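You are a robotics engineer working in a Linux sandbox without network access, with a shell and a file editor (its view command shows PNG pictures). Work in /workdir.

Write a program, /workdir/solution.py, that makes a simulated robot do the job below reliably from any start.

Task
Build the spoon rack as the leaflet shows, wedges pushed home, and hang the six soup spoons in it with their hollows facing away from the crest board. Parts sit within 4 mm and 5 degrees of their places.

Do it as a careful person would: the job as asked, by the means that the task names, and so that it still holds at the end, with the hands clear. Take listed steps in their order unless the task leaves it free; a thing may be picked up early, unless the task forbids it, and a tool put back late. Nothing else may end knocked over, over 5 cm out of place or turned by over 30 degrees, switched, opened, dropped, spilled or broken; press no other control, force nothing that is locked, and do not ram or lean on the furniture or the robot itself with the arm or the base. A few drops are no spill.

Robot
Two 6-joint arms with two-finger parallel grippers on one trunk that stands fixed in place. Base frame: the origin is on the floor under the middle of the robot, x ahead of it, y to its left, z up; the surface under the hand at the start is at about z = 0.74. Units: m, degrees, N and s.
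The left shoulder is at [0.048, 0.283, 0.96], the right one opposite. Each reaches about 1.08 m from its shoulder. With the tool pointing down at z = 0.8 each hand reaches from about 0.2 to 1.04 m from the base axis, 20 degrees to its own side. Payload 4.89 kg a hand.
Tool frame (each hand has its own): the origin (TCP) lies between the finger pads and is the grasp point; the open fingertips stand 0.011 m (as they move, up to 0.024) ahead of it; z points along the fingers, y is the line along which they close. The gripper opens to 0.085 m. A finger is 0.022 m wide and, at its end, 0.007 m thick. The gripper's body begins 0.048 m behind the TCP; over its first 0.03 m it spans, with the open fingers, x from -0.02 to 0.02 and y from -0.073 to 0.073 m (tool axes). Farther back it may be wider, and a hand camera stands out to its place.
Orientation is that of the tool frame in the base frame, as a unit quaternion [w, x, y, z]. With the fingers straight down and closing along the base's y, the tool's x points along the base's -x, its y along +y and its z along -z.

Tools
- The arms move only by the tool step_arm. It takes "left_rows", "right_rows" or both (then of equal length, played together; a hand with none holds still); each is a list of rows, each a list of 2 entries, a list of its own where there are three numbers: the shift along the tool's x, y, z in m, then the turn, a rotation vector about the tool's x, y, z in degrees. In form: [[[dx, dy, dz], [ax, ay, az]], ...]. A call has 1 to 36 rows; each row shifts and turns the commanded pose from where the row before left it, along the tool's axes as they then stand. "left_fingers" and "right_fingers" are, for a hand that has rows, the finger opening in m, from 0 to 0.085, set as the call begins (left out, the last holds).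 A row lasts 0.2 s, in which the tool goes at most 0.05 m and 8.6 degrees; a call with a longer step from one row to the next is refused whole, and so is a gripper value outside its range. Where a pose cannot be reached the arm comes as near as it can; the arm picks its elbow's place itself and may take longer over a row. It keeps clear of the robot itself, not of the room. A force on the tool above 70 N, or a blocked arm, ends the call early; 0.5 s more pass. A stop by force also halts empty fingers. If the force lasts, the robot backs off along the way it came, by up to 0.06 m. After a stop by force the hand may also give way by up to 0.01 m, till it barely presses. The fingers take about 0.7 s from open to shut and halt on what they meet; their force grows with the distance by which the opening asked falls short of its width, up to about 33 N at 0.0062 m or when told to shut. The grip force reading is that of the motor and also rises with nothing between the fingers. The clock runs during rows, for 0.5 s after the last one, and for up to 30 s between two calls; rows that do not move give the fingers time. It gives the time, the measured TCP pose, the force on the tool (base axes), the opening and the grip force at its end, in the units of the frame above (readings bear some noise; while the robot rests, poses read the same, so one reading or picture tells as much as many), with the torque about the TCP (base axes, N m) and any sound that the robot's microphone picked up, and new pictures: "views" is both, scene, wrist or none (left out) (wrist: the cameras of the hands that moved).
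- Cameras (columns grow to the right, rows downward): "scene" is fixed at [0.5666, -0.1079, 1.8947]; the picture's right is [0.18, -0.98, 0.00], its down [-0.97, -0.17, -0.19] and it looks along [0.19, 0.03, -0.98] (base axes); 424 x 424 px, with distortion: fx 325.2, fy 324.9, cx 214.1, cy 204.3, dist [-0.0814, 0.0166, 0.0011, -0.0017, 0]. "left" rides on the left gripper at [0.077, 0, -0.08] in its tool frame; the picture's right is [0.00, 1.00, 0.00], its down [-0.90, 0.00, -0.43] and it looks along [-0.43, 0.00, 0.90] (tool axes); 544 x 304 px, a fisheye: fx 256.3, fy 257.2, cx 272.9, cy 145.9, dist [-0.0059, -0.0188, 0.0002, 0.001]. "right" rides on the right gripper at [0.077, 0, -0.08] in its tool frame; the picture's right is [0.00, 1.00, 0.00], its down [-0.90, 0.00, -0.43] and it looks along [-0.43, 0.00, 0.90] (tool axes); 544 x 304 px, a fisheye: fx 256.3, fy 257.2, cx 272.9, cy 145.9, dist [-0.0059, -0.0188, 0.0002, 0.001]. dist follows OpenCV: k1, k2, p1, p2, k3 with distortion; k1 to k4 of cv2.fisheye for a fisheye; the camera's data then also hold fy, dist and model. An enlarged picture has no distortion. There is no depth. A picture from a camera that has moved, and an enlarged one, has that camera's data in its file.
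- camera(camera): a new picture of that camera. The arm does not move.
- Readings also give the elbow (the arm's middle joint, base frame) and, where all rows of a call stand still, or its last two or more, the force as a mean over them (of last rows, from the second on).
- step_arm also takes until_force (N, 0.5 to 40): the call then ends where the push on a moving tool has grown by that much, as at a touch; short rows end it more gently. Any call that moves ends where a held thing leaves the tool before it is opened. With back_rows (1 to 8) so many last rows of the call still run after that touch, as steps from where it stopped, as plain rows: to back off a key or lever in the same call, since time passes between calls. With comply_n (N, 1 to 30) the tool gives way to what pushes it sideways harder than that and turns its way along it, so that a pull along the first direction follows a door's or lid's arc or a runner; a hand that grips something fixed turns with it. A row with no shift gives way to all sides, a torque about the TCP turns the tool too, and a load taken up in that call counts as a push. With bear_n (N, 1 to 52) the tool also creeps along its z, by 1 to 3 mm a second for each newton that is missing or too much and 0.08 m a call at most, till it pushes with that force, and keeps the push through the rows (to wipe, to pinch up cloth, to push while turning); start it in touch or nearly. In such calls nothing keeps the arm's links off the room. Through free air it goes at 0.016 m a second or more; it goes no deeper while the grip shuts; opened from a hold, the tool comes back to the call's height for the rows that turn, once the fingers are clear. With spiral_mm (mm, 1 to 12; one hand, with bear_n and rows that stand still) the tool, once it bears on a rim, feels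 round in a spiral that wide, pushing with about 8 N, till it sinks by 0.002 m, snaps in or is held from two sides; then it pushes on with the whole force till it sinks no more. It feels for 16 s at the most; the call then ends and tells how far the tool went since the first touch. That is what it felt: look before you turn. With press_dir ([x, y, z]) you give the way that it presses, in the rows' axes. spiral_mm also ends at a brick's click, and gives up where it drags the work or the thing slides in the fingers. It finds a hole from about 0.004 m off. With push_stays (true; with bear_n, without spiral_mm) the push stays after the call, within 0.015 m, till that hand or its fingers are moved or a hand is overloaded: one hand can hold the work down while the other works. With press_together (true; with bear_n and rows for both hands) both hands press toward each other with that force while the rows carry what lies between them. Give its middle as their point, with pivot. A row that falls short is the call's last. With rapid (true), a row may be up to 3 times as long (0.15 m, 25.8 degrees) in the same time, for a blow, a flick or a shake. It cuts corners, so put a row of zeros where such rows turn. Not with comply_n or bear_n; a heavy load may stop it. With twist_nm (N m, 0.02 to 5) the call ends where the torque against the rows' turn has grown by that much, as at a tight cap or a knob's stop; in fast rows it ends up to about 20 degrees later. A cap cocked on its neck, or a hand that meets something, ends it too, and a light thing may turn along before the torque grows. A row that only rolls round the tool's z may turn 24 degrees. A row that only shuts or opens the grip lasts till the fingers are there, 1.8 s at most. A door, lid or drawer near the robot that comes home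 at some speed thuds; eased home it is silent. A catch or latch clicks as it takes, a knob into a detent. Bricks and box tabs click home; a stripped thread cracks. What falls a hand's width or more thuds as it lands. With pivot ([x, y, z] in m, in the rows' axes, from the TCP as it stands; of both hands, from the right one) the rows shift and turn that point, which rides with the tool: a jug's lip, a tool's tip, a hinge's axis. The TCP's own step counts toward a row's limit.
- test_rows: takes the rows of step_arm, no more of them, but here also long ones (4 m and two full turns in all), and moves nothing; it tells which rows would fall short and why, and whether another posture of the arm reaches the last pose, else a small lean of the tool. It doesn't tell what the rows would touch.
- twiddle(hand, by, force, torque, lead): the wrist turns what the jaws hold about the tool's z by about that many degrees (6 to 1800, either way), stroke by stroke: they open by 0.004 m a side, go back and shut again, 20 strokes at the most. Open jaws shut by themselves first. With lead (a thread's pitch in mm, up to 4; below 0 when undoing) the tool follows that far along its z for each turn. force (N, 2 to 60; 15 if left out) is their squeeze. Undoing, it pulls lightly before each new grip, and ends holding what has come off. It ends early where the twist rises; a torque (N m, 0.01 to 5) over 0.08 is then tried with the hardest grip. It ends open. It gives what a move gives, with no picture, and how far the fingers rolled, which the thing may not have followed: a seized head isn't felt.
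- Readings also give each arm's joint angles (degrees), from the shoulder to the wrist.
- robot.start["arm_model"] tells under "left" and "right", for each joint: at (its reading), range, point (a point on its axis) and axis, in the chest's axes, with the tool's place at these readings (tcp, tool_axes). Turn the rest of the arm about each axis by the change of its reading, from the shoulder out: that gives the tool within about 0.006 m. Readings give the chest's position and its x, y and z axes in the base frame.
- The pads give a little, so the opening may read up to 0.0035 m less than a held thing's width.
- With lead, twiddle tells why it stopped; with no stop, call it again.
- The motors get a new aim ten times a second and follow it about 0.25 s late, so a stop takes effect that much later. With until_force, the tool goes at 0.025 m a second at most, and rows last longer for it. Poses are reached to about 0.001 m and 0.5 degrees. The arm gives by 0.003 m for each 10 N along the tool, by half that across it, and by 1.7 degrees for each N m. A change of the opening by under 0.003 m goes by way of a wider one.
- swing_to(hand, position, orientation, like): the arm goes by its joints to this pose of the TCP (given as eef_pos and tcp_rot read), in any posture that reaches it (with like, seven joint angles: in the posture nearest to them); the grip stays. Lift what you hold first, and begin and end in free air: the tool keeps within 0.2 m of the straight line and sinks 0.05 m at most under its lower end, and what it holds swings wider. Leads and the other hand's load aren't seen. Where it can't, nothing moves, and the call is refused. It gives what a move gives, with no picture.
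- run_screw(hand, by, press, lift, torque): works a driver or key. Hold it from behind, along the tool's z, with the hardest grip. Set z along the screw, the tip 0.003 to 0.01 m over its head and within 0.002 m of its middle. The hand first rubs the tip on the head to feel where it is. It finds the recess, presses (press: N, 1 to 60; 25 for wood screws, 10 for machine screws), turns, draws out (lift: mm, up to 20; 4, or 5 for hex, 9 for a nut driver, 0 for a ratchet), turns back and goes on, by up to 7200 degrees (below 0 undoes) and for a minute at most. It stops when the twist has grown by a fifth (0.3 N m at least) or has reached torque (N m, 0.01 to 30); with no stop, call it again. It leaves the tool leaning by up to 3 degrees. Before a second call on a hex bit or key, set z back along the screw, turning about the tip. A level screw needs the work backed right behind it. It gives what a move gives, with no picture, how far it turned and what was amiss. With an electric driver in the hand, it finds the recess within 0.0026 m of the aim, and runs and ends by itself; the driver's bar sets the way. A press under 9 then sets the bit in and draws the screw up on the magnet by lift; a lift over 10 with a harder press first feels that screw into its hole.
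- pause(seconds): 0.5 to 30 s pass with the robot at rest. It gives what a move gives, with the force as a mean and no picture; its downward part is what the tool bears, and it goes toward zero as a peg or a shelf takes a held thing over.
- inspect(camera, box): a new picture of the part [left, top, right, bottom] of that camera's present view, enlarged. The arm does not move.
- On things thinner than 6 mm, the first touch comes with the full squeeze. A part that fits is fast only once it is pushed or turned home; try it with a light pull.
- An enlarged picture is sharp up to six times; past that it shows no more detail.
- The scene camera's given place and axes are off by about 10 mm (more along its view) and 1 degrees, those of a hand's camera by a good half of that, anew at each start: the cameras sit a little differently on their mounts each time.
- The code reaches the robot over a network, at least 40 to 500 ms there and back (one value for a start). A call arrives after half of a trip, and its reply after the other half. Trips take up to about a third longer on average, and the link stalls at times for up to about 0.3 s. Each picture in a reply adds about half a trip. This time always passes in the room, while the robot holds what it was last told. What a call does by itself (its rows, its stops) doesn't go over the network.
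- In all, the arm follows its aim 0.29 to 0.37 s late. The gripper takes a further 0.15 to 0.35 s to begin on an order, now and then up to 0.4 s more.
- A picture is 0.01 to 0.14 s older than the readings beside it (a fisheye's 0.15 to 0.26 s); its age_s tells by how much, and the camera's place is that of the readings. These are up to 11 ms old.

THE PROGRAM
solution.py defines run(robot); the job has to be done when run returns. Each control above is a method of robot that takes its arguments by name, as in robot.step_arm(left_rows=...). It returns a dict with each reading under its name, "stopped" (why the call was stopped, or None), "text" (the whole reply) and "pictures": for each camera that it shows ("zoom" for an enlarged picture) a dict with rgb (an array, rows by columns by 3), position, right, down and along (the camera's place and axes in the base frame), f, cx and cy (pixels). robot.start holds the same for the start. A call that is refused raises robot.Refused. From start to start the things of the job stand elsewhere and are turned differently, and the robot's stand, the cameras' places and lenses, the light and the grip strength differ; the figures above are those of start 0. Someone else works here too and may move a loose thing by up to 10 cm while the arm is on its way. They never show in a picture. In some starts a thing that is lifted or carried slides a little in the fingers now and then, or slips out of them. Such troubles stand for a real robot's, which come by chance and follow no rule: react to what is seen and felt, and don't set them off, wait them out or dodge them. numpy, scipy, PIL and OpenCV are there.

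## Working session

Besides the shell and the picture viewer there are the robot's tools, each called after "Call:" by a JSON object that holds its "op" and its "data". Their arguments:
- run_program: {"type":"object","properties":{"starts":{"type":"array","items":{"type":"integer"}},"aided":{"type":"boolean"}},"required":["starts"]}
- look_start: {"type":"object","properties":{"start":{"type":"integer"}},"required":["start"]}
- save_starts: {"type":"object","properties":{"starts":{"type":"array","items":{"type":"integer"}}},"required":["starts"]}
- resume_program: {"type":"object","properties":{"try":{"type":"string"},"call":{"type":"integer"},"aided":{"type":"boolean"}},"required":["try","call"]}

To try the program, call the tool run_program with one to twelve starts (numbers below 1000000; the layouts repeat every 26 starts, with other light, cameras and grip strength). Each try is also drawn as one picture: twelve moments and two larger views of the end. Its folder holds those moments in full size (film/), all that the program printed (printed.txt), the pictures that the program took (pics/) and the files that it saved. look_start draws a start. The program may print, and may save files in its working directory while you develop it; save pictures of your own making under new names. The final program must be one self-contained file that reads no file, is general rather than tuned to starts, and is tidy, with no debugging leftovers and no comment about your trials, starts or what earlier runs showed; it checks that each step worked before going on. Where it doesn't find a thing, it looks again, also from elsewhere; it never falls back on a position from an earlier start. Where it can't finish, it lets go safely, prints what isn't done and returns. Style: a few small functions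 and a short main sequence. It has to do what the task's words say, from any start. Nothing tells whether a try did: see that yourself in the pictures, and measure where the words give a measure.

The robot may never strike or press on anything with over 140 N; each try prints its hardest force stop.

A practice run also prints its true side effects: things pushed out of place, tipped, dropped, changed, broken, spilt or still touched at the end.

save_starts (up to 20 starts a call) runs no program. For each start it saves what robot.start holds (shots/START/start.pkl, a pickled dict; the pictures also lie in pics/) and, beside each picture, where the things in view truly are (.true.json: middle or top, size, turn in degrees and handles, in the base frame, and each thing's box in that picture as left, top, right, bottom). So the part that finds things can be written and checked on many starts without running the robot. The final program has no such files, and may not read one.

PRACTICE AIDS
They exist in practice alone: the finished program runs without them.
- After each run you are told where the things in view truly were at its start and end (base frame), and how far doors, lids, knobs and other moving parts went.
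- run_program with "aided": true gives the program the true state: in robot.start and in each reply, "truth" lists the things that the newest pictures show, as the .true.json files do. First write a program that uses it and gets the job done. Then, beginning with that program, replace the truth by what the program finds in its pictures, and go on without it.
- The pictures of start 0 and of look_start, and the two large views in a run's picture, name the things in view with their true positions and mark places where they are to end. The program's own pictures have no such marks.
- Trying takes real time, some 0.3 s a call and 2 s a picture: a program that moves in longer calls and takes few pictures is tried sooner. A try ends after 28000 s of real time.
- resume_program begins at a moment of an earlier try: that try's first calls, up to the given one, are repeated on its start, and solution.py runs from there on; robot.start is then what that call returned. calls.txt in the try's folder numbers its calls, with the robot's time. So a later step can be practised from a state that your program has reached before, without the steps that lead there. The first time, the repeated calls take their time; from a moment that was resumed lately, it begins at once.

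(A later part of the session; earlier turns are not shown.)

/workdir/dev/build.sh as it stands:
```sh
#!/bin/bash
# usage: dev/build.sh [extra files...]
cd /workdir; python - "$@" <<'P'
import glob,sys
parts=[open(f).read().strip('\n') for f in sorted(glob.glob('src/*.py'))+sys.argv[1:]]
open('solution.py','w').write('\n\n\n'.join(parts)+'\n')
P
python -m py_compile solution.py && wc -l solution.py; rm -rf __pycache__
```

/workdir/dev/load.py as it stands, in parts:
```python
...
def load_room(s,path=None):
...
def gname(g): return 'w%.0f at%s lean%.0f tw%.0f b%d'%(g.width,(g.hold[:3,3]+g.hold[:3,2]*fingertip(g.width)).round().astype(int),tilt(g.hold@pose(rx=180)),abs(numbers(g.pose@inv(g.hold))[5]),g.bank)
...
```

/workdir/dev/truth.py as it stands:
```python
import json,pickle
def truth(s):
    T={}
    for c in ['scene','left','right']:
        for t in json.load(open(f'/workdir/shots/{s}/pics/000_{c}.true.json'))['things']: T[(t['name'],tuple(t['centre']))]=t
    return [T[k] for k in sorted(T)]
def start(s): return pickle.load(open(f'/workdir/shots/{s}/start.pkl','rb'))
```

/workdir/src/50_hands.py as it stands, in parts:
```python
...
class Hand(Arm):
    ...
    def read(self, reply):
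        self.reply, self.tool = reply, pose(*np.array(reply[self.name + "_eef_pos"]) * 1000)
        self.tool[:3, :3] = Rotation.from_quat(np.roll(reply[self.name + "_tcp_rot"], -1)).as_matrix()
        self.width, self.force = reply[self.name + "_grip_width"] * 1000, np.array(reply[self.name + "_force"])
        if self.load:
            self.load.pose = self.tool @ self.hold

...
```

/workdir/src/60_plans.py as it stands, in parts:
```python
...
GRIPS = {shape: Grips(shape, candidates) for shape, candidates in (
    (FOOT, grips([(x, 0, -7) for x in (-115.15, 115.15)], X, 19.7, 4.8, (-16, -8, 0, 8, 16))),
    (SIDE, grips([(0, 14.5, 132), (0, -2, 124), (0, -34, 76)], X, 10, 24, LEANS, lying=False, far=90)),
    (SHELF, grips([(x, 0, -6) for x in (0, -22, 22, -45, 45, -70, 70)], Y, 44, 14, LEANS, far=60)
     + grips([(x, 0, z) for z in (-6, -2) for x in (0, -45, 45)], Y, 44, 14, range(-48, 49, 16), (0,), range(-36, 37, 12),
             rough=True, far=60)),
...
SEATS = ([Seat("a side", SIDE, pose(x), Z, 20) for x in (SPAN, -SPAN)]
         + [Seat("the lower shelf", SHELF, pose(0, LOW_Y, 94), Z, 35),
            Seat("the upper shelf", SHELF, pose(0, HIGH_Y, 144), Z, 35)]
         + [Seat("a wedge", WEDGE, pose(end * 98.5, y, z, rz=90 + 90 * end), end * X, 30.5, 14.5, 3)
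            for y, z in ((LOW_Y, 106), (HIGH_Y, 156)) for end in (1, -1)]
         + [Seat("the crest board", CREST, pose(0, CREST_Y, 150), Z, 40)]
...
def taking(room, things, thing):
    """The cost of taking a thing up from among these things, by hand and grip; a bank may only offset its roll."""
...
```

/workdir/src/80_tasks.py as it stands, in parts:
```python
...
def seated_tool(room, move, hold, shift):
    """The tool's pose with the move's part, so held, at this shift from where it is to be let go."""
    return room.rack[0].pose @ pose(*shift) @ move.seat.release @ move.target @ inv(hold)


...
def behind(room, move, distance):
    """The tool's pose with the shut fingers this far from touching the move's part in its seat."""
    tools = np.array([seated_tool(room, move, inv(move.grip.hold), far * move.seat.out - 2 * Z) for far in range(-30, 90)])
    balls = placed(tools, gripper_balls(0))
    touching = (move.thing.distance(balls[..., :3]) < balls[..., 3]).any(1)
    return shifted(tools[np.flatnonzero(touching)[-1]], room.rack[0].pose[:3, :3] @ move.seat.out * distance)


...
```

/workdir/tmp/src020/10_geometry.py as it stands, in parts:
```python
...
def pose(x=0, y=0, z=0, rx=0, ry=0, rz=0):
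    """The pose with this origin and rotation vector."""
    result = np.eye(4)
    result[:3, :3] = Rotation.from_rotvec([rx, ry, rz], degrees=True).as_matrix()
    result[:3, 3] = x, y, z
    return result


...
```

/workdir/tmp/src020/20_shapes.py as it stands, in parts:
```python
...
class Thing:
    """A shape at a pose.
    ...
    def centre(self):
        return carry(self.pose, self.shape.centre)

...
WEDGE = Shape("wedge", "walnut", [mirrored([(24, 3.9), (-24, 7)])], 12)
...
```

```bash
cd /workdir && cat src/60_plans.py
```

```text
# ---------------------------------------------------------------- how to hold a part and where to put it

class Grip:
    """A way to hold a part: the fingers come from above and close along the part's axis "across" at a spot.

    With lying, the spot lies under the part and the fingertips stay just above it. Fingers that are twisted about z or
    banked about x turn the part as they shut, so that the tool's pose in the part's frame goes from pose to hold.
    A rough grip only serves to move a part aside.
    """

    def __init__(self, spot, across, width, spare, lean, sign, twist, bank, lying, rough, cost):
        along, (cosine, sine, _), middle = np.cross(across, Z), heading(lean), np.array(spot) * (1, 1, 0)
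        z = along * sine - Z * cosine
        tip = along * 13 * sine * abs(sine) + Z * (1 + 11 * abs(sine)) if lying else 13 * z
        self.hold = frame(spot + tip - z * fingertip(width), sign * across, z)
        self.pose = pose(*middle, rz=twist) @ pose(rx=bank) @ pose(*-middle) @ self.hold
        self.width, self.bank, self.rough = width, bank, rough
        self.opening = min(width / heading(twist)[0] + 24 * abs(np.tan(np.radians(twist))) + spare, 85)
        self.cost = cost + (lean / 57) ** 2 + (twist / 25) ** 2 + (bank / 16) ** 2 + rough


def grips(spots, across, width, spare, leans, twists=(0,), banks=(0,), lying=True, rough=False, far=np.inf):
    """All grips at these spots; a spot costs more the farther it is from the first, 1 at the distance far."""
    return [Grip(spot, across, width, spare, *angles, lying, rough, (norm(np.subtract(spot, spots[0])) / far) ** 2)
            for spot, *angles in itertools.product(spots, leans, (1, -1), twists, banks)]


def rough_grips(*places):
    """Rough grips across a part that lies along x: for each x, the width there and the most bank.

    Where the part stands off the bench, the fingertips had better reach down past it.
    """
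    found = []
    for x, width, most in places:
        spots = [(x, 0, z) for z in ((-10.5, -6, -3.5) if most else (-6,))]
        found += grips(spots[:2], Y, width, 12, ROUGH_LEANS, (0, -25, 25, -45, 45, -57, 57), rough=True, far=4.5)
        found += grips(spots, Y, width, 9, range(-48, 49, 16), (0, -25, 25), range(-most, most + 1, 12), rough=True,
                       far=4.5) if most else []
    return found


def overturned(shape, candidates):
    """These grips, for a part that lies overturned."""
    for grip in candidates:
        grip.pose, grip.hold = inv(OVERTURNED[shape][0]) @ [grip.pose, grip.hold]
    return candidates


class Grips:
    """Those of some grips that clear the part itself, with their numbers as arrays.

    bulks holds the balls that fill each gripper, open and as its fingertips come together.
    """

    def __init__(self, shape, candidates):
        self.each = []
        for grip in candidates:
            balls = placed(grip.pose, gripper_balls(grip.opening))
            if (Thing(shape, pose()).distance(balls[:, :3]) - balls[:, 3]).min() > (0.5 if shape is FOOT else 2):
                self.each.append(grip)
        self.poses, self.holds, self.costs, self.banks, self.rough = (
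            np.array([getattr(grip, name) for grip in self.each]) for name in ("pose", "hold", "cost", "bank", "rough"))
        opened, half, shut = np.swapaxes([[gripper_balls(opening) for opening in np.linspace(grip.opening, grip.width + 2, 3)]
                                          for grip in self.each], 0, 1)
        self.bulks = np.hstack([opened, half[:, half[0, :, 3] < 4], shut[:, shut[0, :, 3] < 4]])


LEANS, ROUGH_LEANS = range(-70, 71, 10), (-60, -52, -45, -40, -33, -24, -12, 0, 12, 24, 33, 40, 45, 52, 60)
GRIPS = {shape: Grips(shape, candidates) for shape, candidates in (
    (FOOT, grips([(x, 0, -7) for x in (-115.15, 115.15)], X, 19.7, 4.8, (-16, -8, 0, 8, 16))),
    (SIDE, grips([(0, 14.5, 132), (0, -2, 124), (0, -34, 76)], X, 10, 24, LEANS, lying=False, far=90)),
    (SHELF, grips([(x, 0, -6) for x in (0, -22, 22, -45, 45, -70, 70)], Y, 44, 14, LEANS, far=60)
     + grips([(x, 0, z) for z in (-6, -2) for x in (0, -45, 45)], Y, 44, 14, range(-48, 49, 16), (0,), range(-36, 37, 12),
             rough=True, far=60)),
    (CREST, grips([(x, 0, z - abs(x) / 8) for z in (54, 70) for x in (0, -20, 20, -40, 40, -60, 60, -80, 80)], Y, 8, 24,
                  LEANS, lying=False, far=60)),
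    (WEDGE, grips([(-20, 0, -5)], Y, 13, 16, range(0, 51, 10)) + rough_grips((-12, 13, 0), (12, 10, 0))
     + grips([(0, 0, -6)], X, 48, 14, ROUGH_LEANS, range(-24, 25, 8), rough=True)
     + overturned(WEDGE, grips([(0, 0, -6)], X, 48, 14, ROUGH_LEANS, (0, -16, 16), rough=True)
                  + rough_grips((-12, 12, 0)))),
    (LONG_SPOON, grips([(46, 0, -6)], Y, 25, 16, range(-10, 41, 10))
     + rough_grips((44, 25, 12), (72, 18, 24), (100, 15, 24), (130, 16, 24))
     + overturned(LONG_SPOON, rough_grips((44, 25, 0), (130, 16, 0)))),
    (SHORT_SPOON, grips([(33, 0, -6)], Y, 25, 14, range(-10, 41, 10))
     + rough_grips((34, 24, 12), (60, 17, 24), (88, 15, 24))
     + overturned(SHORT_SPOON, rough_grips((34, 24, 0), (88, 15, 0)))))}
# Tool poses at which the lowest corner of the shut fingertips is at the origin.
TOUCHES = np.array([pose(rz=angle) @ pose(ry=180 + lean) @ pose(11 * np.sign(lean), 0, -fingertip(0))
                    for angle in range(0, 360, 6) for lean in np.outer((10, 25, *range(32, 57, 3)), (1, -1)).ravel()])
# Shifts along the fingers' pads and across them, to either side, at which a part feels for its opening.
PECKS = {SIDE: [(0, 0.8), (2.5, 0), (0, 1.6), (5, 0), (0, 2.4)], WEDGE: [(0, 1.4), (0, 2.8)],
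         SHELF: [(0.8, 0), (1.6, 0), (0, 1.8), (2.4, 0)], CREST: [(3, 0), (0, 1.4), (6, 0), (0, 2.8), (9, 0)],
         **dict.fromkeys(SMALL[1:], [(2.5, 0), (5, 0), (0, 2.2), (7.5, 0)])}


class Seat:
    """A place in the rack: the part's pose there, and the direction it comes from.

    The part enters its opening the distance mouth before that pose, and is pushed on with this force till it is short
    of it. There the fingers open by spare. A wedge comes with its tip dipped, so that it can be set on the shelf.
    """

    def __init__(self, name, shape, where, out, mouth, short=0, force=10, spare=10):
        self.name, self.shape, self.pose, self.out, self.depth = name, shape, where, out, mouth - short
        self.release = shifted(where, out * short) @ pose(24, 0, -6, ry=6 * (shape is WEDGE)) @ pose(-24, 0, 6)
        self.force, self.spare, self.beyond = force, spare, 0 if short else 5
        self.stage = out * (self.depth + 28) + Z * 12 * (shape is WEDGE)
        self.pecks = [(0, 0)] + [np.multiply(sign, shifts) for shifts in PECKS[shape] for sign in (1, -1)]


def hanging(x, y, z):
    return frame((x, y - 1, z), X, -Y)


SEATS = ([Seat("a side", SIDE, pose(x), Z, 20) for x in (SPAN, -SPAN)]
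         + [Seat("the lower shelf", SHELF, pose(0, LOW_Y, 94), Z, 35),
            Seat("the upper shelf", SHELF, pose(0, HIGH_Y, 144), Z, 35)]
         + [Seat("a wedge", WEDGE, pose(end * 98.5, y, z, rz=90 + 90 * end), end * X, 30.5, 14.5, 3)
            for y, z in ((LOW_Y, 106), (HIGH_Y, 156)) for end in (1, -1)]
         + [Seat("the crest board", CREST, pose(0, CREST_Y, 150), Z, 40)]
         + [Seat(name, shape, hanging(x, y, z), Z, mouth, short, 3, spare)
            for name, shape, y, z, mouth in (("a long spoon", LONG_SPOON, HIGH_Y, 205, 92),
                                             ("a short spoon", SHORT_SPOON, LOW_Y, 138.5, 64))
            for x, short, spare in ((55, 20, 21), (-55, 20, 21), (0, 11, 15))])


def strains(room, things, shape, tools, lift, wanted=True):
    """How hard it is to come to these tool poses (by place and grip) and to lift a part off there.

    The costs are given by place, hand and grip, and are infinite for what is impossible or not wanted.
    """
    costs = np.full((len(tools), 2, tools.shape[1]), np.inf)
    for index, hand in enumerate(room.hands):
        place, grip = np.nonzero(np.broadcast_to(wanted, costs.shape)[:, index] & hand.lens.calibrated)
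        tool = tools[place, grip]
        joints = hand.joints(np.stack([tool, shifted(tool, 4 * Z), tool @ pose(z=-BACK), shifted(tool, lift)], 1))
        slack = hand.slack(joints).min(-1)
        place, grip, joints, slack = (array[slack > 0] for array in (place, grip, joints, slack))
        gaps = hand.clearance(joints, GRIPS[shape].bulks[grip, None], things)
        cost = (np.maximum(20 - slack, 0) / 10) ** 2 + np.maximum((0, 5, 15, 15) - gaps, 0) @ (0, 0.5, 0.1, 0.1)
        costs[place, index, grip] = np.where((gaps > (0.2, 1.5, 6, 6)).all(1), cost, np.inf)
    return costs


def taking(room, things, thing):
    """The cost of taking a thing up from among these things, by hand and grip; a bank may only offset its roll."""
    known, others = GRIPS[thing.shape], [other for other in things if other is not thing]
    held = np.array([[hand.load is thing and grip is hand.grasp for grip in known.each] for hand in room.hands])
    if held.any():
        return np.where(held, 0, np.inf)
    tools, rolled = thing.pose @ known.poses, roll(thing.pose)
    tried = sum(8 * np.exp(-remoteness(tools, miss) / 40) for miss in room.misses)
    wanted = abs(known.banks + rolled) + abs(known.banks) < abs(rolled) + 8
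    return known.costs + tried + strains(room, others, thing.shape, tools[None], LIFT, wanted)[0]


def seating(room, things, seat, site, wanted=True):
    """The cost of putting a part in its seat with the foot at this site, by the part's turn, hand and grip."""
    known = GRIPS[seat.shape]
    tools = np.array([site @ seat.release @ turn @ known.holds for turn in seat.shape.turns])
    return strains(room, things, seat.shape, tools, site[:3, :3] @ seat.stage, wanted & ~known.rough)


def floor_plan(room, things, clutter=True):
    """The distance on the bench to these things, and to the clutter and the edges of the working area."""
    taken = room.layers[-1][0].values < 0
    taken[:-CORNER[1] // CELL] = taken[:, :-CORNER[0] // CELL] = taken[-1] = taken[:, -1] = True
    taken = np.uint8(taken & clutter)
    for thing in things:
        outline = (carry(inv(room.bench) @ thing.pose, thing.shape.balls[:, :3])[:, :2] - CORNER) / CELL
        cv2.fillConvexPoly(taken, cv2.convexHull(np.int32(np.rint(outline))), 1)
    return Field(taken > 0, CORNER, CELL)


def floor_gaps(room, plan, shape, places):
    """The least distance in a floor plan for a part at each of these places."""
    local, points = inv(room.bench) @ places, [*shape.balls[::2, :3], shape.centre]
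    return functools.reduce(np.minimum, (plan(local[..., :2, :3] @ point + local[..., :2, 3]) for point in points))


def free_spots(room, things, shape):
    """Poses at which a part can lie on the bench, and a cost for each that has little room around it."""
    draws = np.random.default_rng(0).uniform((55, 60, 0), (420, room.length, 360), (6000, 3))
    spots = np.array([room.bench @ pose(x, y, shape.thick / 2, rz=angle) for x, y, angle in draws])
    gaps = floor_gaps(room, floor_plan(room, things), shape, spots)
    return spots[gaps > 18][:700], np.maximum(36 - gaps[gaps > 18][:700], 0) / 8


class Move:
    """A thing, the hand and the grip for it, and where it is to go: into a seat with a turn, or else to a spot."""

    def __init__(self, room, thing, costs, targets, seat=None):
        target, hand, grip = np.unravel_index(costs.argmin(), costs.shape)
        self.cost, self.thing, self.seat, self.target = costs.min(), thing, seat, targets[target]
        self.hand, self.grip = room.hands[hand], GRIPS[thing.shape].each[grip]


def direct_move(room, thing, seat):
    take = taking(room, room.things, thing) + (np.inf if thing.awry else 0)
    put = seating(room, room.without(thing), seat, room.rack[0].pose, np.isfinite(take))
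    way = remoteness(room.rack[0].pose @ seat.pose @ thing.shape.turns, thing.pose, 0) / 200
    return Move(room, thing, take + put + (way - way.min())[:, None, None], thing.shape.turns, seat)


def relay_move(room, seat, things, thing):
    """A move to a free spot among these things from which the part can best go on to the seat.

    An overturned part is turned back on the way, or else is brought to where that can be done.
    """
    known, others = GRIPS[thing.shape], [other for other in things if other is not thing]
    take, (spots, cramped) = taking(room, room.things, thing), free_spots(room, things, thing.shape)

    def reaching(places, tools, costs):
        handy = np.isfinite(costs) & (costs <= np.sort(costs)[..., 11:12])
        return costs + strains(room, others, thing.shape, places[:, None] @ tools, LIFT, handy)

    def relay(places, costs, onward):
        astray = 20 + norm(places[:, :3, 3] - carry(things[0].pose, -200 * Y), axis=1) / 50
        later = 2 + cramped + remoteness(places, thing.pose) / 500 + np.minimum(onward.min((1, 2)), astray)
        return Move(room, thing, reaching(shifted(places, 4.5 * Z), known.holds, costs) + later[:, None, None], places)

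    seated = reaching(spots, known.poses, known.costs + seating(room, others, seat, things[0].pose).min(0))
    if abs(roll(thing.origin if thing in room.loads() else thing.pose)) < 65 or thing.shape not in OVERTURNED:
        return relay(spots, take, seated)
    lying, drop = OVERTURNED[thing.shape]
    unfit = np.where(np.maximum(lying @ known.holds, drop @ known.holds)[:, 2, 2] < -0.2, 0, np.inf)
    move = relay(spots @ drop, take + unfit, seated)
    if np.isinf(move.cost):
        move = relay(spots @ lying, take, reaching(spots @ lying, known.poses, known.costs + unfit))
    return move


def best_move(room, seat, *parts):
    """The easiest move that brings one of the parts into the seat or nearer to it; it may be impossible."""
    later = room.things + [Thing(seat.shape, room.rack[0].pose @ seat.pose)]
    now = {thing: min(taking(room, room.things, thing).min(), 20) for thing in parts}
    urgency = {thing: min(taking(room, later, thing).min(), 20) - now[thing] - norm(thing.centre - later[-1].centre) / 200
               for thing in parts}
    moves = [direct_move(room, thing, seat) for thing in parts]
    if min(move.cost for move in moves) > 4 and seat.shape in LOOSE:
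        thing = min(parts, key=now.get)
        moves.append(relay_move(room, seat, room.things, thing))
        moves[-1].cost += 3 * thing.relays
    return min(moves, key=lambda move: move.cost - urgency[move.thing])


def touches(things, thing, hand):
    """The roomiest tool poses at which the shut fingertips touch a small part's top, and the gap at the first of them."""
    spots = carry(thing.pose, np.outer((0, 50, 85) if thing.shape.bowl else (0, 18, -18), X)) + 8 * Z
    tools = np.concatenate([shifted(TOUCHES, spot) for spot in spots])
    gaps = hand.clearance(hand.joints(tools), gripper_balls(0), things)
    gaps = np.minimum(gaps, hand.slack(hand.joints(tools)) + 3)
    return tools[np.argsort(-gaps)[:40]], gaps.max()


def rakes(room, thing):
    """Ways to draw a small part along with the shut fingertips on its top: the cost, hand, tool pose and shift."""
    others = room.without(thing)
    for hand in room.working():
        tools, gap = touches(others, thing, hand)
        for shift in (heading(angle) * far for angle in range(0, 360, 30) for far in (18, 36, 70) if gap > 2):
            way = np.array([pose(*shift * share) for share in np.linspace(0, 1, 8)])
            swept = room.clearance(placed(shifted(way @ thing.pose, 5 * Z), thing.shape.balls), hand, others)
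            joints = hand.joints(np.array([pose(z=20), way[0], way[4], way[-1]])[:, None] @ tools)
            gaps = np.minimum(hand.clearance(joints, gripper_balls(0), others), hand.slack(joints) + 3).min(0)
            if swept.min() > min(swept[0], 4) - 1 and gaps.max() > 2:
                after = Thing(thing.shape, way[-1] @ thing.pose)
                cost = min(taking(room, others, after).min(), 30) + norm(after.centre[:2]) / 50 + norm(shift) / 10
                yield cost + 30 / gaps.max(), hand, tools[gaps.argmax()], shift


def facing(room, where):
    """The foot's pose, end for end if need be, such that the rack will face the front of the bench."""
    return max((where @ turn for turn in FOOT.turns), key=lambda site: site[:3, 1] @ room.bench[:3, 0])


def built(site, count=len(SEATS)):
    """The foot at a site and so many parts in their seats."""
    return [Thing(FOOT, site)] + [Thing(seat.shape, site @ seat.pose) for seat in SEATS[:count]]


def site_cost(room, site, takes, waiting):
    """How hard it is to build the rack at this site and to take up the waiting parts from beside it.

    takes gives the cost of taking up the sides and the crest.
    """
    around, total = [thing for thing in room.things if thing.shape in (STAND, LEAFLET, CREST)], 0
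    for index, seat in sorted(enumerate(SEATS), key=lambda entry: entry[1].shape is not CREST):
        take = takes.get(seat.shape, GRIPS[seat.shape].costs)
        total += (take + seating(room, built(site, index) + around, seat, site, take < take.min() + 5)).min() ** 2
        if np.isinf(total):
            return total
    for thing in waiting:
        things = built(site, 2 if thing.shape is SHELF else 4) + around
        take = min(taking(room, things, thing).min(), 16)
        if take == 16 and thing.shape is WEDGE:
            take = np.clip(12 - max(touches(things, thing, hand)[1] for hand in room.working()) / 2, 7, 16)
        total += take ** 2
    return total


class Drags:
    """The cheapest ways to drag the foot over the bench, on a grid of shifts and turns round its present pose."""

    def __init__(self, room):
        self.room, foot = room, room.rack[0]
        steps = np.meshgrid(np.arange(-168, 90, 8), np.arange(-200, 201, 10), np.arange(-124, 125, 4), indexing="ij")
        self.places = np.zeros(steps[0].shape + (4, 4)) + [pose(rz=angle) @ foot.pose for angle in steps[2][0, 0]]
        self.places[..., :3, 3] = foot.pose[:3, 3] + np.stack(steps[:2], -1) @ room.bench[:3, :2].T
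        start, small = (steps[0] == 0) & (steps[1] == 0) & (steps[2] == 0), small_things(room)
        gaps = floor_gaps(room, floor_plan(room, room.without(foot, *small)), FOOT, self.places)
        free = gaps >= min(gaps[start][0], 6)
        reached = np.zeros_like(free)
        for hand, grip in itertools.product(room.hands, GRIPS[FOOT].poses):
            reached[free & ~reached] = hand.slack(hand.joints(self.places[free & ~reached] @ grip)) > 4
        free &= reached
        tolls = np.where(free, 1 + np.maximum(16 - gaps, 0) / 4, np.inf)
        tolls[free] += 5 * (floor_gaps(room, floor_plan(room, small, False), FOOT, self.places[free]) < 8)
        self.costs, self.roomy = np.where(start, 0, np.inf), gaps > 9
        for _ in range(70):
            self.costs = np.minimum(self.costs, ndimage.minimum_filter(self.costs, 3) + tolls)

    def sites(self):
        """Cells with the foot pulled as near as it will come, at various turns and places along the bench."""
        cells = np.argwhere(np.isfinite(self.costs) & self.roomy)
        local = inv(self.room.bench) @ self.places[tuple(cells.T)]
        turns = np.degrees(np.arcsin(local[:, 0, 0] * np.sign(local[:, 1, 0])))
        order = np.argsort(local[:, 0, 3] + 0.3 * self.costs[tuple(cells.T)])
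        groups = np.rint(np.c_[turns / 4, local[:, 1, 3] / 20])[order]
        first = np.unique(groups, axis=0, return_index=True)[1]
        return [tuple(cell) for cell in cells[order[np.sort(first[abs(groups[first, 0]) < 12])]][:150]]

    def way(self, cell):
        """The foot's poses from the present one to that of a cell."""
        cells, costs = [np.array(cell)], np.pad(self.costs, 1, constant_values=np.inf)
        steps = np.array(sorted(itertools.product((-1, 0, 1), repeat=3), key=norm))
        while self.costs[tuple(cells[-1])] > 0:
            cells.append(cells[-1] + steps[np.argmin(costs[tuple((cells[-1] + 1 + steps).T)])])
        return self.places[tuple(np.array(cells[::-1]).T)]


def small_things(room):
    return [thing for thing in room.things if thing.shape in SMALL and not thing.seat]


def way_to_site(room):
    """The foot's poses on the way to a site where all seats can be reached; just one if it lies well."""
    takes = {shape: np.max([taking(room, room.things, thing) for thing in room.things if thing.shape is shape], 0)
             for shape in (SIDE, CREST)}
    waiting = [thing for thing in room.things
               if thing.shape is SHELF or thing.shape is WEDGE and np.isinf(taking(room, room.things, thing).min())]
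    present = site_cost(room, facing(room, room.rack[0].pose), takes, waiting)
    if present > 12:
        drags = Drags(room)
        costs = {cell: site_cost(room, facing(room, drags.places[cell]), takes, waiting) + drags.costs[cell] / 10
                 for cell in drags.sites()}
        cell = min(costs, key=costs.get, default=None)
        if cell and costs[cell] + 4 < present:
            return drags.way(cell)
    return room.rack[0].pose[None]
```

```bash
cd /workdir && export OMP_NUM_THREADS=1 OPENBLAS_NUM_THREADS=1 && dev/build.sh dev/debug.py && cat dev/load.py | head -70 && cat dev/debug.py && cat tmp/k9.py
```

```text
2048 solution.py
import glob,sys
sys.path.insert(0,'/workdir/dev')
for _f in sorted(glob.glob('/workdir/src/*.py')): exec(compile(open(_f).read(),_f,'exec'))
from truth import *
from PIL import Image
import time
np.set_printoptions(precision=2,suppress=True,linewidth=170)
SH={'rack foot':FOOT,'rack side':SIDE,'rack shelf':SHELF,'wedge':WEDGE,'crest board':CREST,'short cherry soup spoon':SHORT_SPOON,'long ash soup spoon':LONG_SPOON}
def true_things(T):
    out=[]
    for t in T:
        s=SH[t['name']]; c=np.array(t['centre'])*1000
        a=t['yaw']+(180 if s in(WEDGE,LONG_SPOON,SHORT_SPOON) else 0)
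        th=Thing(s,pose(*c,rz=a)@pose(*-s.centre)); th.tilt=t['tilt']; out.append(th)
    return out
def draw(view,things,others=(),scale=1,colour=(255,0,255)):
    im=cv2.resize(view.picture['rgb'],None,fx=scale,fy=scale,interpolation=cv2.INTER_CUBIC)
    for t in things:
        e=Edges(view,[t],[o for o in list(things)+list(others) if o is not t],2)
        for p in e.pixels: cv2.circle(im,tuple(np.rint(((p+.5)*scale-.5)*16).astype(int)),10,colour,-1,cv2.LINE_AA,4)
    return im
def montage(ims,cols,out='/workdir/tmp/a.png'):
    w=max(i.shape[1] for i in ims); rows=[]
    for k in range(0,len(ims),cols):
        h=max(i.shape[0] for i in ims[k:k+cols]); r=np.zeros((h,w*cols,3),np.uint8)
        for j,i in enumerate(ims[k:k+cols]): r[:i.shape[0],j*w:j*w+i.shape[1]]=i
        rows.append(r)
    Image.fromarray(np.vstack(rows)).save(out)
import pickle
NAMES={s.name:s for s in (FOOT,SIDE,SHELF,WEDGE,CREST,LONG_SPOON,SHORT_SPOON,STAND)}
NAMES.update({s.name+"%d"%s.high[1]:s for s in UNDERLAYS})
class _L: pass
def records(run):
    f=open(glob.glob(f'/workdir/runs/{run}/log.pkl')[0],'rb'); R=[]
    while True:
        try: R.append(pickle.load(f))
        except Exception: break
    if 'views' in R[0]: return R[0]['views']
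    V=[r for r in R if 'picture' in r]
    for r in R:
        if 'index' in r: V[r['index']].setdefault('fitted',[]).extend(r['fitted'])
    return V
class logged:
    def __init__(self,run): self.R=records(run); self.C={}
    def __len__(self): return len(self.R)
    def __getitem__(self,i):
        if isinstance(i,slice): return [self[k] for k in range(len(self.R))[i]]
        if i not in self.C:
            v=self.R[i]; l=_L(); l.bench=v['bench']; l.error=v['error']; p=dict(v['picture'])
            if p['rgb'].ndim<3: p['rgb']=cv2.imdecode(p['rgb'],1)
            w=View(p,l,v['tcp'],gripper_balls(v['width'])[:-4]) if v['hand']!='scene' else View(p,l)
            w.things=[Thing(NAMES[n],p) for n,p in v['poses'] if n in NAMES]; w.truth=v['truth']; w.hand=v['hand']; w.fitted=[Thing(NAMES[n],p) for n,p in v.get('fitted',[])]; w.load=v.get('load'); w.index=i; w.frame=v.get('frame'); self.C[i]=w
        return self.C[i]
def survey_log(run, calibrated=True):
    D=pickle.load(open(glob.glob(f'/workdir/runs/{run}/log.pkl')[0],'rb')); lenses={}; V=[]
    for v in D['views']:
        if v['hand'] not in lenses:
            l=lenses[v['hand']]=_L(); l.bench=v['bench']; l.true=[w['error'] for w in D['views'] if w['hand']==v['hand']][-1]
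            l.error=l.true.copy() if calibrated else np.zeros(7)
        w=View(v['picture'],lenses[v['hand']],v['tcp'],gripper_balls(v['width'])[:-4]); w.hand=v['hand']; w.truth=v['truth']; w.index=len(V)
        w.things=[Thing(NAMES[n],p) for n,p in v['poses'] if n in NAMES]; V.append(w)
    room=Room.__new__(Room); room.things=[]; room.layers=[]; room.hands=[]; room.bench=D['bench']
    return room,V
S12=[0,1,2,3,5,6,7,8,13,15,16,22]
exec(open('/workdir/dev/fake.py').read())
NAMES[LEAFLET.name]=LEAFLET
def load_room(s,path=None):
    D=pickle.load(open(path or f'/workdir/tmp/room{s}.pkl','rb')); room=Room(Fake(s)); room.bench,room.length,room.wall=D['bench'],D['length'],-30
    room.layers=[blanket(265)]
    for hand in room.hands: hand.withdraw(); hand.lens.calibrated=not(s in(1,16) and hand.name=='right')
import pickle, time as _time, traceback
np.set_printoptions(precision=1, suppress=True, linewidth=220)
LOG, PK = open("log.txt", "w"), open("log.pkl", "wb")
STATE = dict(room=None, calls=0, views=0)
def say(*a): LOG.write(" ".join(str(x) for x in a) + "\n"); LOG.flush()
def keep(**d): pickle.dump(d, PK); PK.flush()
SH = {"rack foot": FOOT, "rack side": SIDE, "rack shelf": SHELF, "wedge": WEDGE, "crest board": CREST, "short cherry soup spoon": SHORT_SPOON, "long ash soup spoon": LONG_SPOON}
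def sname(shape): return shape.name + ("%d" % shape.high[1] if shape in UNDERLAYS else "")
def gname(g): return 'w%.0f at%s lean%.0f tw%.0f bank%d cam%s' % (g.width, (g.hold[:3, 3] + g.hold[:3, 2] * fingertip(g.width)).round().astype(int), tilt(g.hold @ pose(rx=180)), abs(numbers(g.pose @ inv(g.hold))[5]), g.bank, g.hold[:2, 0].round())
_step = Hand.follow
def _logged(self, poses, opening=None, **options):
    STATE["room"] = self.room; STATE["calls"] += (len(poses) + 35) // 36
    if self.load and len(poses) > 7: say("     carry z", [int(carry(p @ self.hold, self.load.shape.centre)[2] - BENCH) for p in poses[::max(len(poses) // 10, 1)]])
    try: return _step(self, poses, opening, **options)
    finally:
        if options.get("views") is None:
            say("    ", self.name[0], "#%d t%.0f" % (STATE["calls"], self.reply["time_s"]), "n%d" % len(poses), "" if opening is None else "open %.1f" % opening, options or "", "at", self.tool[:3, 3],
                "err", self.tool[:3, 3] - self.aim[:3, 3], "%.1f" % apart(self.tool, self.aim)[1], "F", self.force, "w%.1f" % self.width,
                (self.reply["stopped"] or "")[:70], [l for l in self.reply["text"].split("\n") if "out of reach" in l] or "", self.reply.get("sound") or "")
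Hand.follow = _logged
_view = Hand.view
def _viewed(self, picture):
    view = _view(self, picture)
    view.truth = self.reply.get("truth"); view.index = STATE["views"]; STATE["views"] += 1
    keep(picture=dict(picture, rgb=cv2.imencode(".png", picture["rgb"])[1]), tcp=view.tool[:3, 3], hand=self.name, width=self.width, bench=self.lens.bench, error=self.lens.error, truth=view.truth,
         poses=[(sname(t.shape), t.pose) for t in self.room.things], load=self.load and self.room.things.index(self.load), frame=self.room.bench, length=self.room.length)
    return view
Hand.view = _viewed
def true_of(thing, views):
    found = [t for v in views[-1:] for t in (getattr(v, "truth", None) or []) if SH.get(t["name"]) is thing.shape]
    if not found: return ""
    t = min(found, key=lambda t: norm(np.array(t["centre"]) * 1000 - thing.centre))
    turn = (t["yaw"] - yaw(thing.pose) + 90) % 180 - 90
    return "TRUE-belief %s yaw %.1f tilt %.0f/%.0f" % (np.array(t["centre"]) * 1000 - thing.centre, turn, t["tilt"], tilt(thing.pose))
_fit = Fit.__init__
def _fitted(self, things, views, *a, **k):
    _fit(self, things, views, *a, **k)
    if STATE.get("verbose"):
        t = things[0]
        say("   fit", t.shape.name + "+" * (len(things) > 1), [getattr(v, "index", -1) for v in views], "sup %.2f seen %.0f" % (self.support, self.seen), self.state, true_of(t, views),
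            "roll %.0f afloat %.1f" % (roll(t.pose), afloat(STATE["room"], t)) if t.shape.bowl and tilt(t.pose) < 70 else "")
        keep(index=getattr(views[-1], "index", -1), fitted=[(sname(t.shape), t.pose) for t in things])
Fit.__init__ = _fitted
def _wrap(name, describe=lambda *a: "", verbose=None):
    inner = globals()[name]
    def outer(*a, **k):
        say("==" if name in ("fill", "place_foot", "review", "build") else " -", name, describe(*a), "#%d cpu%.0f" % (STATE["calls"], _time.process_time()))
        before = STATE.get("verbose")
        if verbose is not None: STATE["verbose"] = verbose
        try: return inner(*a, **k)
        except Trouble as e:
            if name in ("build", "place_foot", "review"): say("!! TROUBLE", e)
            raise
        finally:
            STATE["verbose"] = before
            if name == "review": save_room(a[0], "room_review%d.pkl" % STATE["calls"]); say("  found", " ".join("%s%s" % (t.shape.name[:2], t.centre.round().astype(int)) for t in a[0].things if t.shape in LOOSE and not t.seat))
    globals()[name] = outer
_wrap("fill", lambda room, seat: "%d %s" % (SEATS.index(seat), seat.name), True)
_wrap("place_foot", verbose=True); _wrap("build", verbose=True); _wrap("review", verbose=False)
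_wrap("locate", lambda room, thing, hand: "%s %s" % (thing.shape.name, thing.centre))
_wrap("grasp", lambda room, m, v: "%s %s %s cost %.1f %s" % (m.thing.shape.name, m.hand.name, gname(m.grip), m.cost, "to seat" if m.seat else "to %s" % numbers(m.target)[[0, 1, 5]]))
_wrap("verify", lambda room, t, v: t.shape.name); _wrap("peck", lambda room, m, a, b: "%s %s" % (a, b))
for _n in ("rake", "insert", "put_down", "drag", "push_home", "finish", "regrip"): _wrap(_n)
def rack_truth(views, shape):
    T = views and views[-1].truth or []
    foot = [t for t in T if t["name"] == "rack foot"]
    if not foot: return
    room = STATE["room"]; site = min((pose(*np.array(foot[0]["centre"]) * 1000 + 11 * Z, rz=foot[0]["yaw"] + a) for a in (0, 180)), key=lambda p: apart(p, room.rack[0].pose)[1])
    say("  TRUE rack:", " ".join("%s%s y%.0f t%.0f" % (t["name"].split()[-1][:2], carry(inv(site), np.array(t["centre"]) * 1000), (t["yaw"] - yaw(site) + 180) % 360 - 180, t["tilt"]) for t in T if SH.get(t["name"]) is shape and t["centre"][2] > 0.8 and abs(carry(inv(site), np.array(t["centre"]) * 1000)[0]) < 150))
_verify = verify
def verify(room, thing, views):
    try: return _verify(room, thing, views)
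    finally: rack_truth(views, thing.shape)
def save_room(room, name):
    pickle.dump(dict(bench=room.bench, length=room.length, clutter=room.layers[1][0].values < 0, things=[(sname(t.shape), t.pose) for t in room.things], seats=[SEATS.index(t.seat) if t.seat else None for t in room.things], ready=[h.lens.calibrated for h in room.hands]), open(name, "wb"))
_survey = survey
def survey(room):
    try: _survey(room)
    except Trouble as e: say("!! TROUBLE", e); raise
    save_room(room, "room.pkl")
    say("explored", [(t.shape.name[:2]) for t in room.things], [(h.lens.calibrated, h.lens.error) for h in room.hands])
_run = run
def run(robot):
    try: _run(robot)
    except Exception as e:
        say("!! ENDED", traceback.format_exc()); print("ENDED", repr(e)[:200])
    finally: say("end cpu%.0f" % _time.process_time())
SKIP = set()
_empty = empty_seats
def empty_seats(room, seats): return [s for s in _empty(room, seats) if s not in SKIP]
def persist(room, step, *arguments):
    setbacks = []
    while True:
        try:
            if setbacks and step is not survey: review(room, (0, 120, 250)[len(setbacks) % 3])
            return step(room, *arguments)
        except Trouble as trouble:
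            setbacks.append((len(room.rack), len(SKIP)))
            if setbacks.count(setbacks[-1]) > 3:
                seat = (empty_seats(room, arguments[0]) + [None])[0] if arguments else None
                if not seat or seat.shape not in SMALL or room.loads() or len(SKIP) > 1: raise
                SKIP.add(seat); say("!! SKIPPED", seat.name)
exec(open('/workdir/dev/load.py').read())
for s,f in ((3,'020_start55/room_review206.pkl'),(7,sorted(glob.glob('/workdir/runs/020_start59/room_review*'))[0][14:])):
    room=load_room(s,'/workdir/runs/'+f)
    w=max((t for t in room.things if t.shape is WEDGE),key=lambda t:t.centre[0]); hand=room.hands[0]
    print(f,numbers(w.pose),numbers(room.rack[0].pose))
    out=[]
    for g in grips([(0,0,-6),(0,0,-3)],X,48,14,np.r_[-56:-35:2,36:57:2],range(-32,33,4),rough=True)+grips([(-12,0,-6),(12,0,-6)],Y,13,12,np.r_[-56:-35:2,36:57:2],range(-60,61,10),rough=True):
        t=w.pose@g.pose; T=np.array([t,t@pose(z=-BACK),shifted(t,LIFT)]); j=hand.joints(T); sl=hand.slack(j)
        if sl.min()<0: continue
        links=hand.chain(j)[1]; b=np.concatenate([links,placed(T,gripper_balls(g.opening))],1); big=b[0,:,3]>45
        gl=room.clearance(b[:,big],hand,room.without(w))+15; gg=room.clearance(b[:,~big],hand,room.without(w))
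        out.append((gl.min(),gname(g),sl.round(),gl.round(),gg.round(),j[0].round()))
    for o in sorted(out,key=lambda o:-o[0])[:8]: print('  ',*o[1:])
```

```bash
cd /workdir && export OMP_NUM_THREADS=1 OPENBLAS_NUM_THREADS=1 && cat > tmp/b1.py <<'E'
import time,resource
t0=time.time()
exec(open('/workdir/dev/load.py').read())
print('import',time.time()-t0, resource.getrusage(0).ru_maxrss/1e3, {s.name:len(g.each) for s,g in GRIPS.items()})
room=load_room(0)
site=room.rack[0].pose
class M: pass
for seat in (SEATS[0],SEATS[2],SEATS[4],SEATS[8]):
    out=[]
    for g in GRIPS[seat.shape].each:
        if g.rough: continue
        for turn in seat.shape.turns[:1]:
            m=M(); m.seat,m.grip,m.target=seat,g,turn; m.thing=Thing(seat.shape,site@seat.pose@turn)
            try:
                T=behind(room,m,0); base=seated_tool(room,m,inv(g.hold),-2*Z)
                out.append((gname(g),round(float((T-base)[:3,3]@site[:3,:3]@seat.out))))
            except IndexError: out.append((gname(g),'ERR'))
    print(seat.name,len(out),[o[1] for o in out]); 
    if seat.shape is WEDGE: print(out)
room=load_room(3,'/workdir/runs/020_start55/room_review206.pkl')
w=max((t for t in room.things if t.shape is WEDGE and not t.seat),key=lambda t:t.centre[0])
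c=taking(room,room.things,w); print(c.min(), gname(GRIPS[WEDGE].each[c.min(0).argmin()]), np.isfinite(c).sum())
E
python3 tmp/b1.py; (timeout 500 python3 tmp/d1.py q 3 > tmp/o3.txt 2>&1 & timeout 500 python3 tmp/d1.py q 7 > tmp/o7.txt 2>&1; wait; cat tmp/o3.txt tmp/o7.txt)
```

```text
import 15.053508996963501 188.776 {'foot': 8, 'side': 48, 'shelf': 690, 'crest board': 358, 'wedge': 922, 'long ash spoon': 3860, 'short cherry spoon': 2668}
a side 48 [57, 57, 59, 59, 59, 59, 59, 59, 59, 59, 58, 58, 57, 57, 55, 55, 57, 57, 65, 65, 66, 66, 64, 64, 62, 62, 62, 62, 62, 62, 62, 62, 63, 63, 65, 65, 62, 62, 64, 64, 65, 65, 65, 65, 65, 65, 64, 64]
the lower shelf 158 [14, 14, 14, 15, 15, 15, 15, 15, 15, 15, 15, 15, 15, 15, 15, 15, 15, 14, 14, 14, 14, 14, 14, 15, 15, 15, 15, 15, 15, 15, 15, 15, 15, 15, 15, 15, 15, 14, 14, 14, 14, 14, 14, 15, 15, 15, 15, 15, 15, 15, 15, 15, 15, 15, 15, 15, 15, 14, 14, 14, 14, 14, 14, 15, 15, 15, 15, 15, 15, 15, 15, 15, 15, 15, 15, 15, 15, 14, 14, 14, 14, 14, 14, 13, 13, 14, 14, 14, 14, 14, 14, 15, 15, 15, 15, 15, 15, 15, 15, 15, 15, 15, 15, 15, 15, 14, 14, 14, 14, 14, 14, 15, 15, 15, 15, 15, 15, 15, 15, 15, 15, 15, 15, 15, 15, 14, 14, 14, 14, 14, 14, 13, 13, 13, 13, 14, 14, 14, 14, 14, 14, 15, 15, 15, 15, 15, 15, 15, 15, 15, 15, 15, 15, 15, 15, 14, 14, 14]
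a wedge 12 [1, 1, 1, 1, 2, 2, -5, -5, -4, -4, -3, -3]
[('w13 at[-20   0  -4] lean0 tw0 b0', 1), ('w13 at[-20   0  -4] lean0 tw0 b0', 1), ('w13 at[-20   0  -2] lean10 tw0 b0', 1), ('w13 at[-20   0  -2] lean10 tw0 b0', 1), ('w13 at[-18   0   0] lean20 tw0 b0', 2), ('w13 at[-18   0   0] lean20 tw0 b0', 2), ('w13 at[-17   0   2] lean30 tw0 b0', -5), ('w13 at[-17   0   2] lean30 tw0 b0', -5), ('w13 at[-15   0   3] lean40 tw0 b0', -4), ('w13 at[-15   0   3] lean40 tw0 b0', -4), ('w13 at[-12   0   4] lean50 tw0 b0', -3), ('w13 at[-12   0   4] lean50 tw0 b0', -3)]
the crest board 358 [52, 52, 52, 51, 51, 50, 50, 48, 48, 50, 50, 51, 51, 52, 52, 52, 54, 54, 54, 54, 54, 52, 52, 51, 51, 51, 51, 53, 53, 54, 54, 54, 54, 54, 54, 54, 54, 53, 53, 51, 51, 51, 51, 52, 52, 54, 54, 54, 54, 54, 55, 55, 55, 54, 54, 52, 52, 52, 52, 53, 53, 54, 54, 55, 55, 55, 55, 55, 55, 55, 55, 54, 54, 53, 53, 52, 52, 52, 52, 54, 54, 55, 55, 55, 55, 54, 54, 54, 54, 52, 52, 51, 51, 52, 52, 54, 54, 54, 54, 55, 55, 55, 55, 54, 54, 54, 54, 52, 52, 51, 51, 52, 52, 54, 54, 54, 54, 55, 53, 53, 53, 53, 53, 51, 51, 50, 50, 50, 50, 52, 52, 53, 53, 54, 54, 53, 53, 53, 53, 53, 53, 53, 53, 54, 54, 53, 53, 52, 52, 50, 50, 50, 50, 51, 51, 53, 53, 53, 53, 53, 36, 36, 36, 36, 36, 35, 35, 34, 34, 32, 32, 34, 34, 35, 35, 36, 36, 36, 36, 36, 38, 38, 38, 38, 38, 38, 38, 36, 36, 35, 35, 35, 35, 37, 37, 38, 38, 38, 38, 38, 38, 38, 38, 38, 38, 38, 38, 38, 38, 37, 37, 35, 35, 35, 35, 36, 36, 38, 38, 38, 38, 38, 38, 38, 39, 39, 39, 39, 39, 38, 38, 36, 36, 36, 36, 37, 37, 38, 38, 39, 39, 39, 39, 39, 39, 39, 39, 39, 39, 39, 39, 38, 38, 37, 37, 36, 36, 36, 36, 38, 38, 39, 39, 39, 39, 39, 39, 39, 39, 38, 38, 38, 38, 36, 36, 35, 35, 36, 36, 38, 38, 38, 38, 39, 39, 39, 39, 38, 38, 38, 38, 39, 39, 39, 39, 38, 38, 38, 38, 36, 36, 35, 35, 36, 36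, 38, 38, 38, 38, 39, 39, 39, 37, 37, 37, 37, 37, 37, 37, 35, 35, 34, 34, 34, 34, 36, 36, 37, 37, 38, 38, 37, 37, 37, 37, 37, 37, 37, 37, 38, 38, 37, 37, 36, 36, 34, 34, 34, 34, 35, 35, 37, 37, 37, 37, 37, 37, 37]
2.9150979232465795 w48 at[0 6 3] lean45 tw8 b0 5
the rack is built and the spoons hang in it
3 sim1068 cpu287 shR31> foR0> siR0 siL0 shR0 shR0 weR1 weL1 weL3> weR0 weL6> weL0 crL1 loR0 loR5> loL0 loR8> loL0 shR0 shL0 {rake [(np.float64(26.8), 'right', 25, array([16., -9.,  0.]))] 6s} shR6> shL1
the rack is built and the spoons hang in it
7 sim1058 cpu233 weL4> foR0> siL1 siL0 shR0 shL1 weR1 weL1 weL4> weR0 {rake [(np.float64(30.5), 'left', 44, array([-18.,  31.,   0.]))] 1s} weL5> weL0 crL2 loR0 loR0 loR2 shR3> shL0 shR3> shL0 shR8> shL1
```

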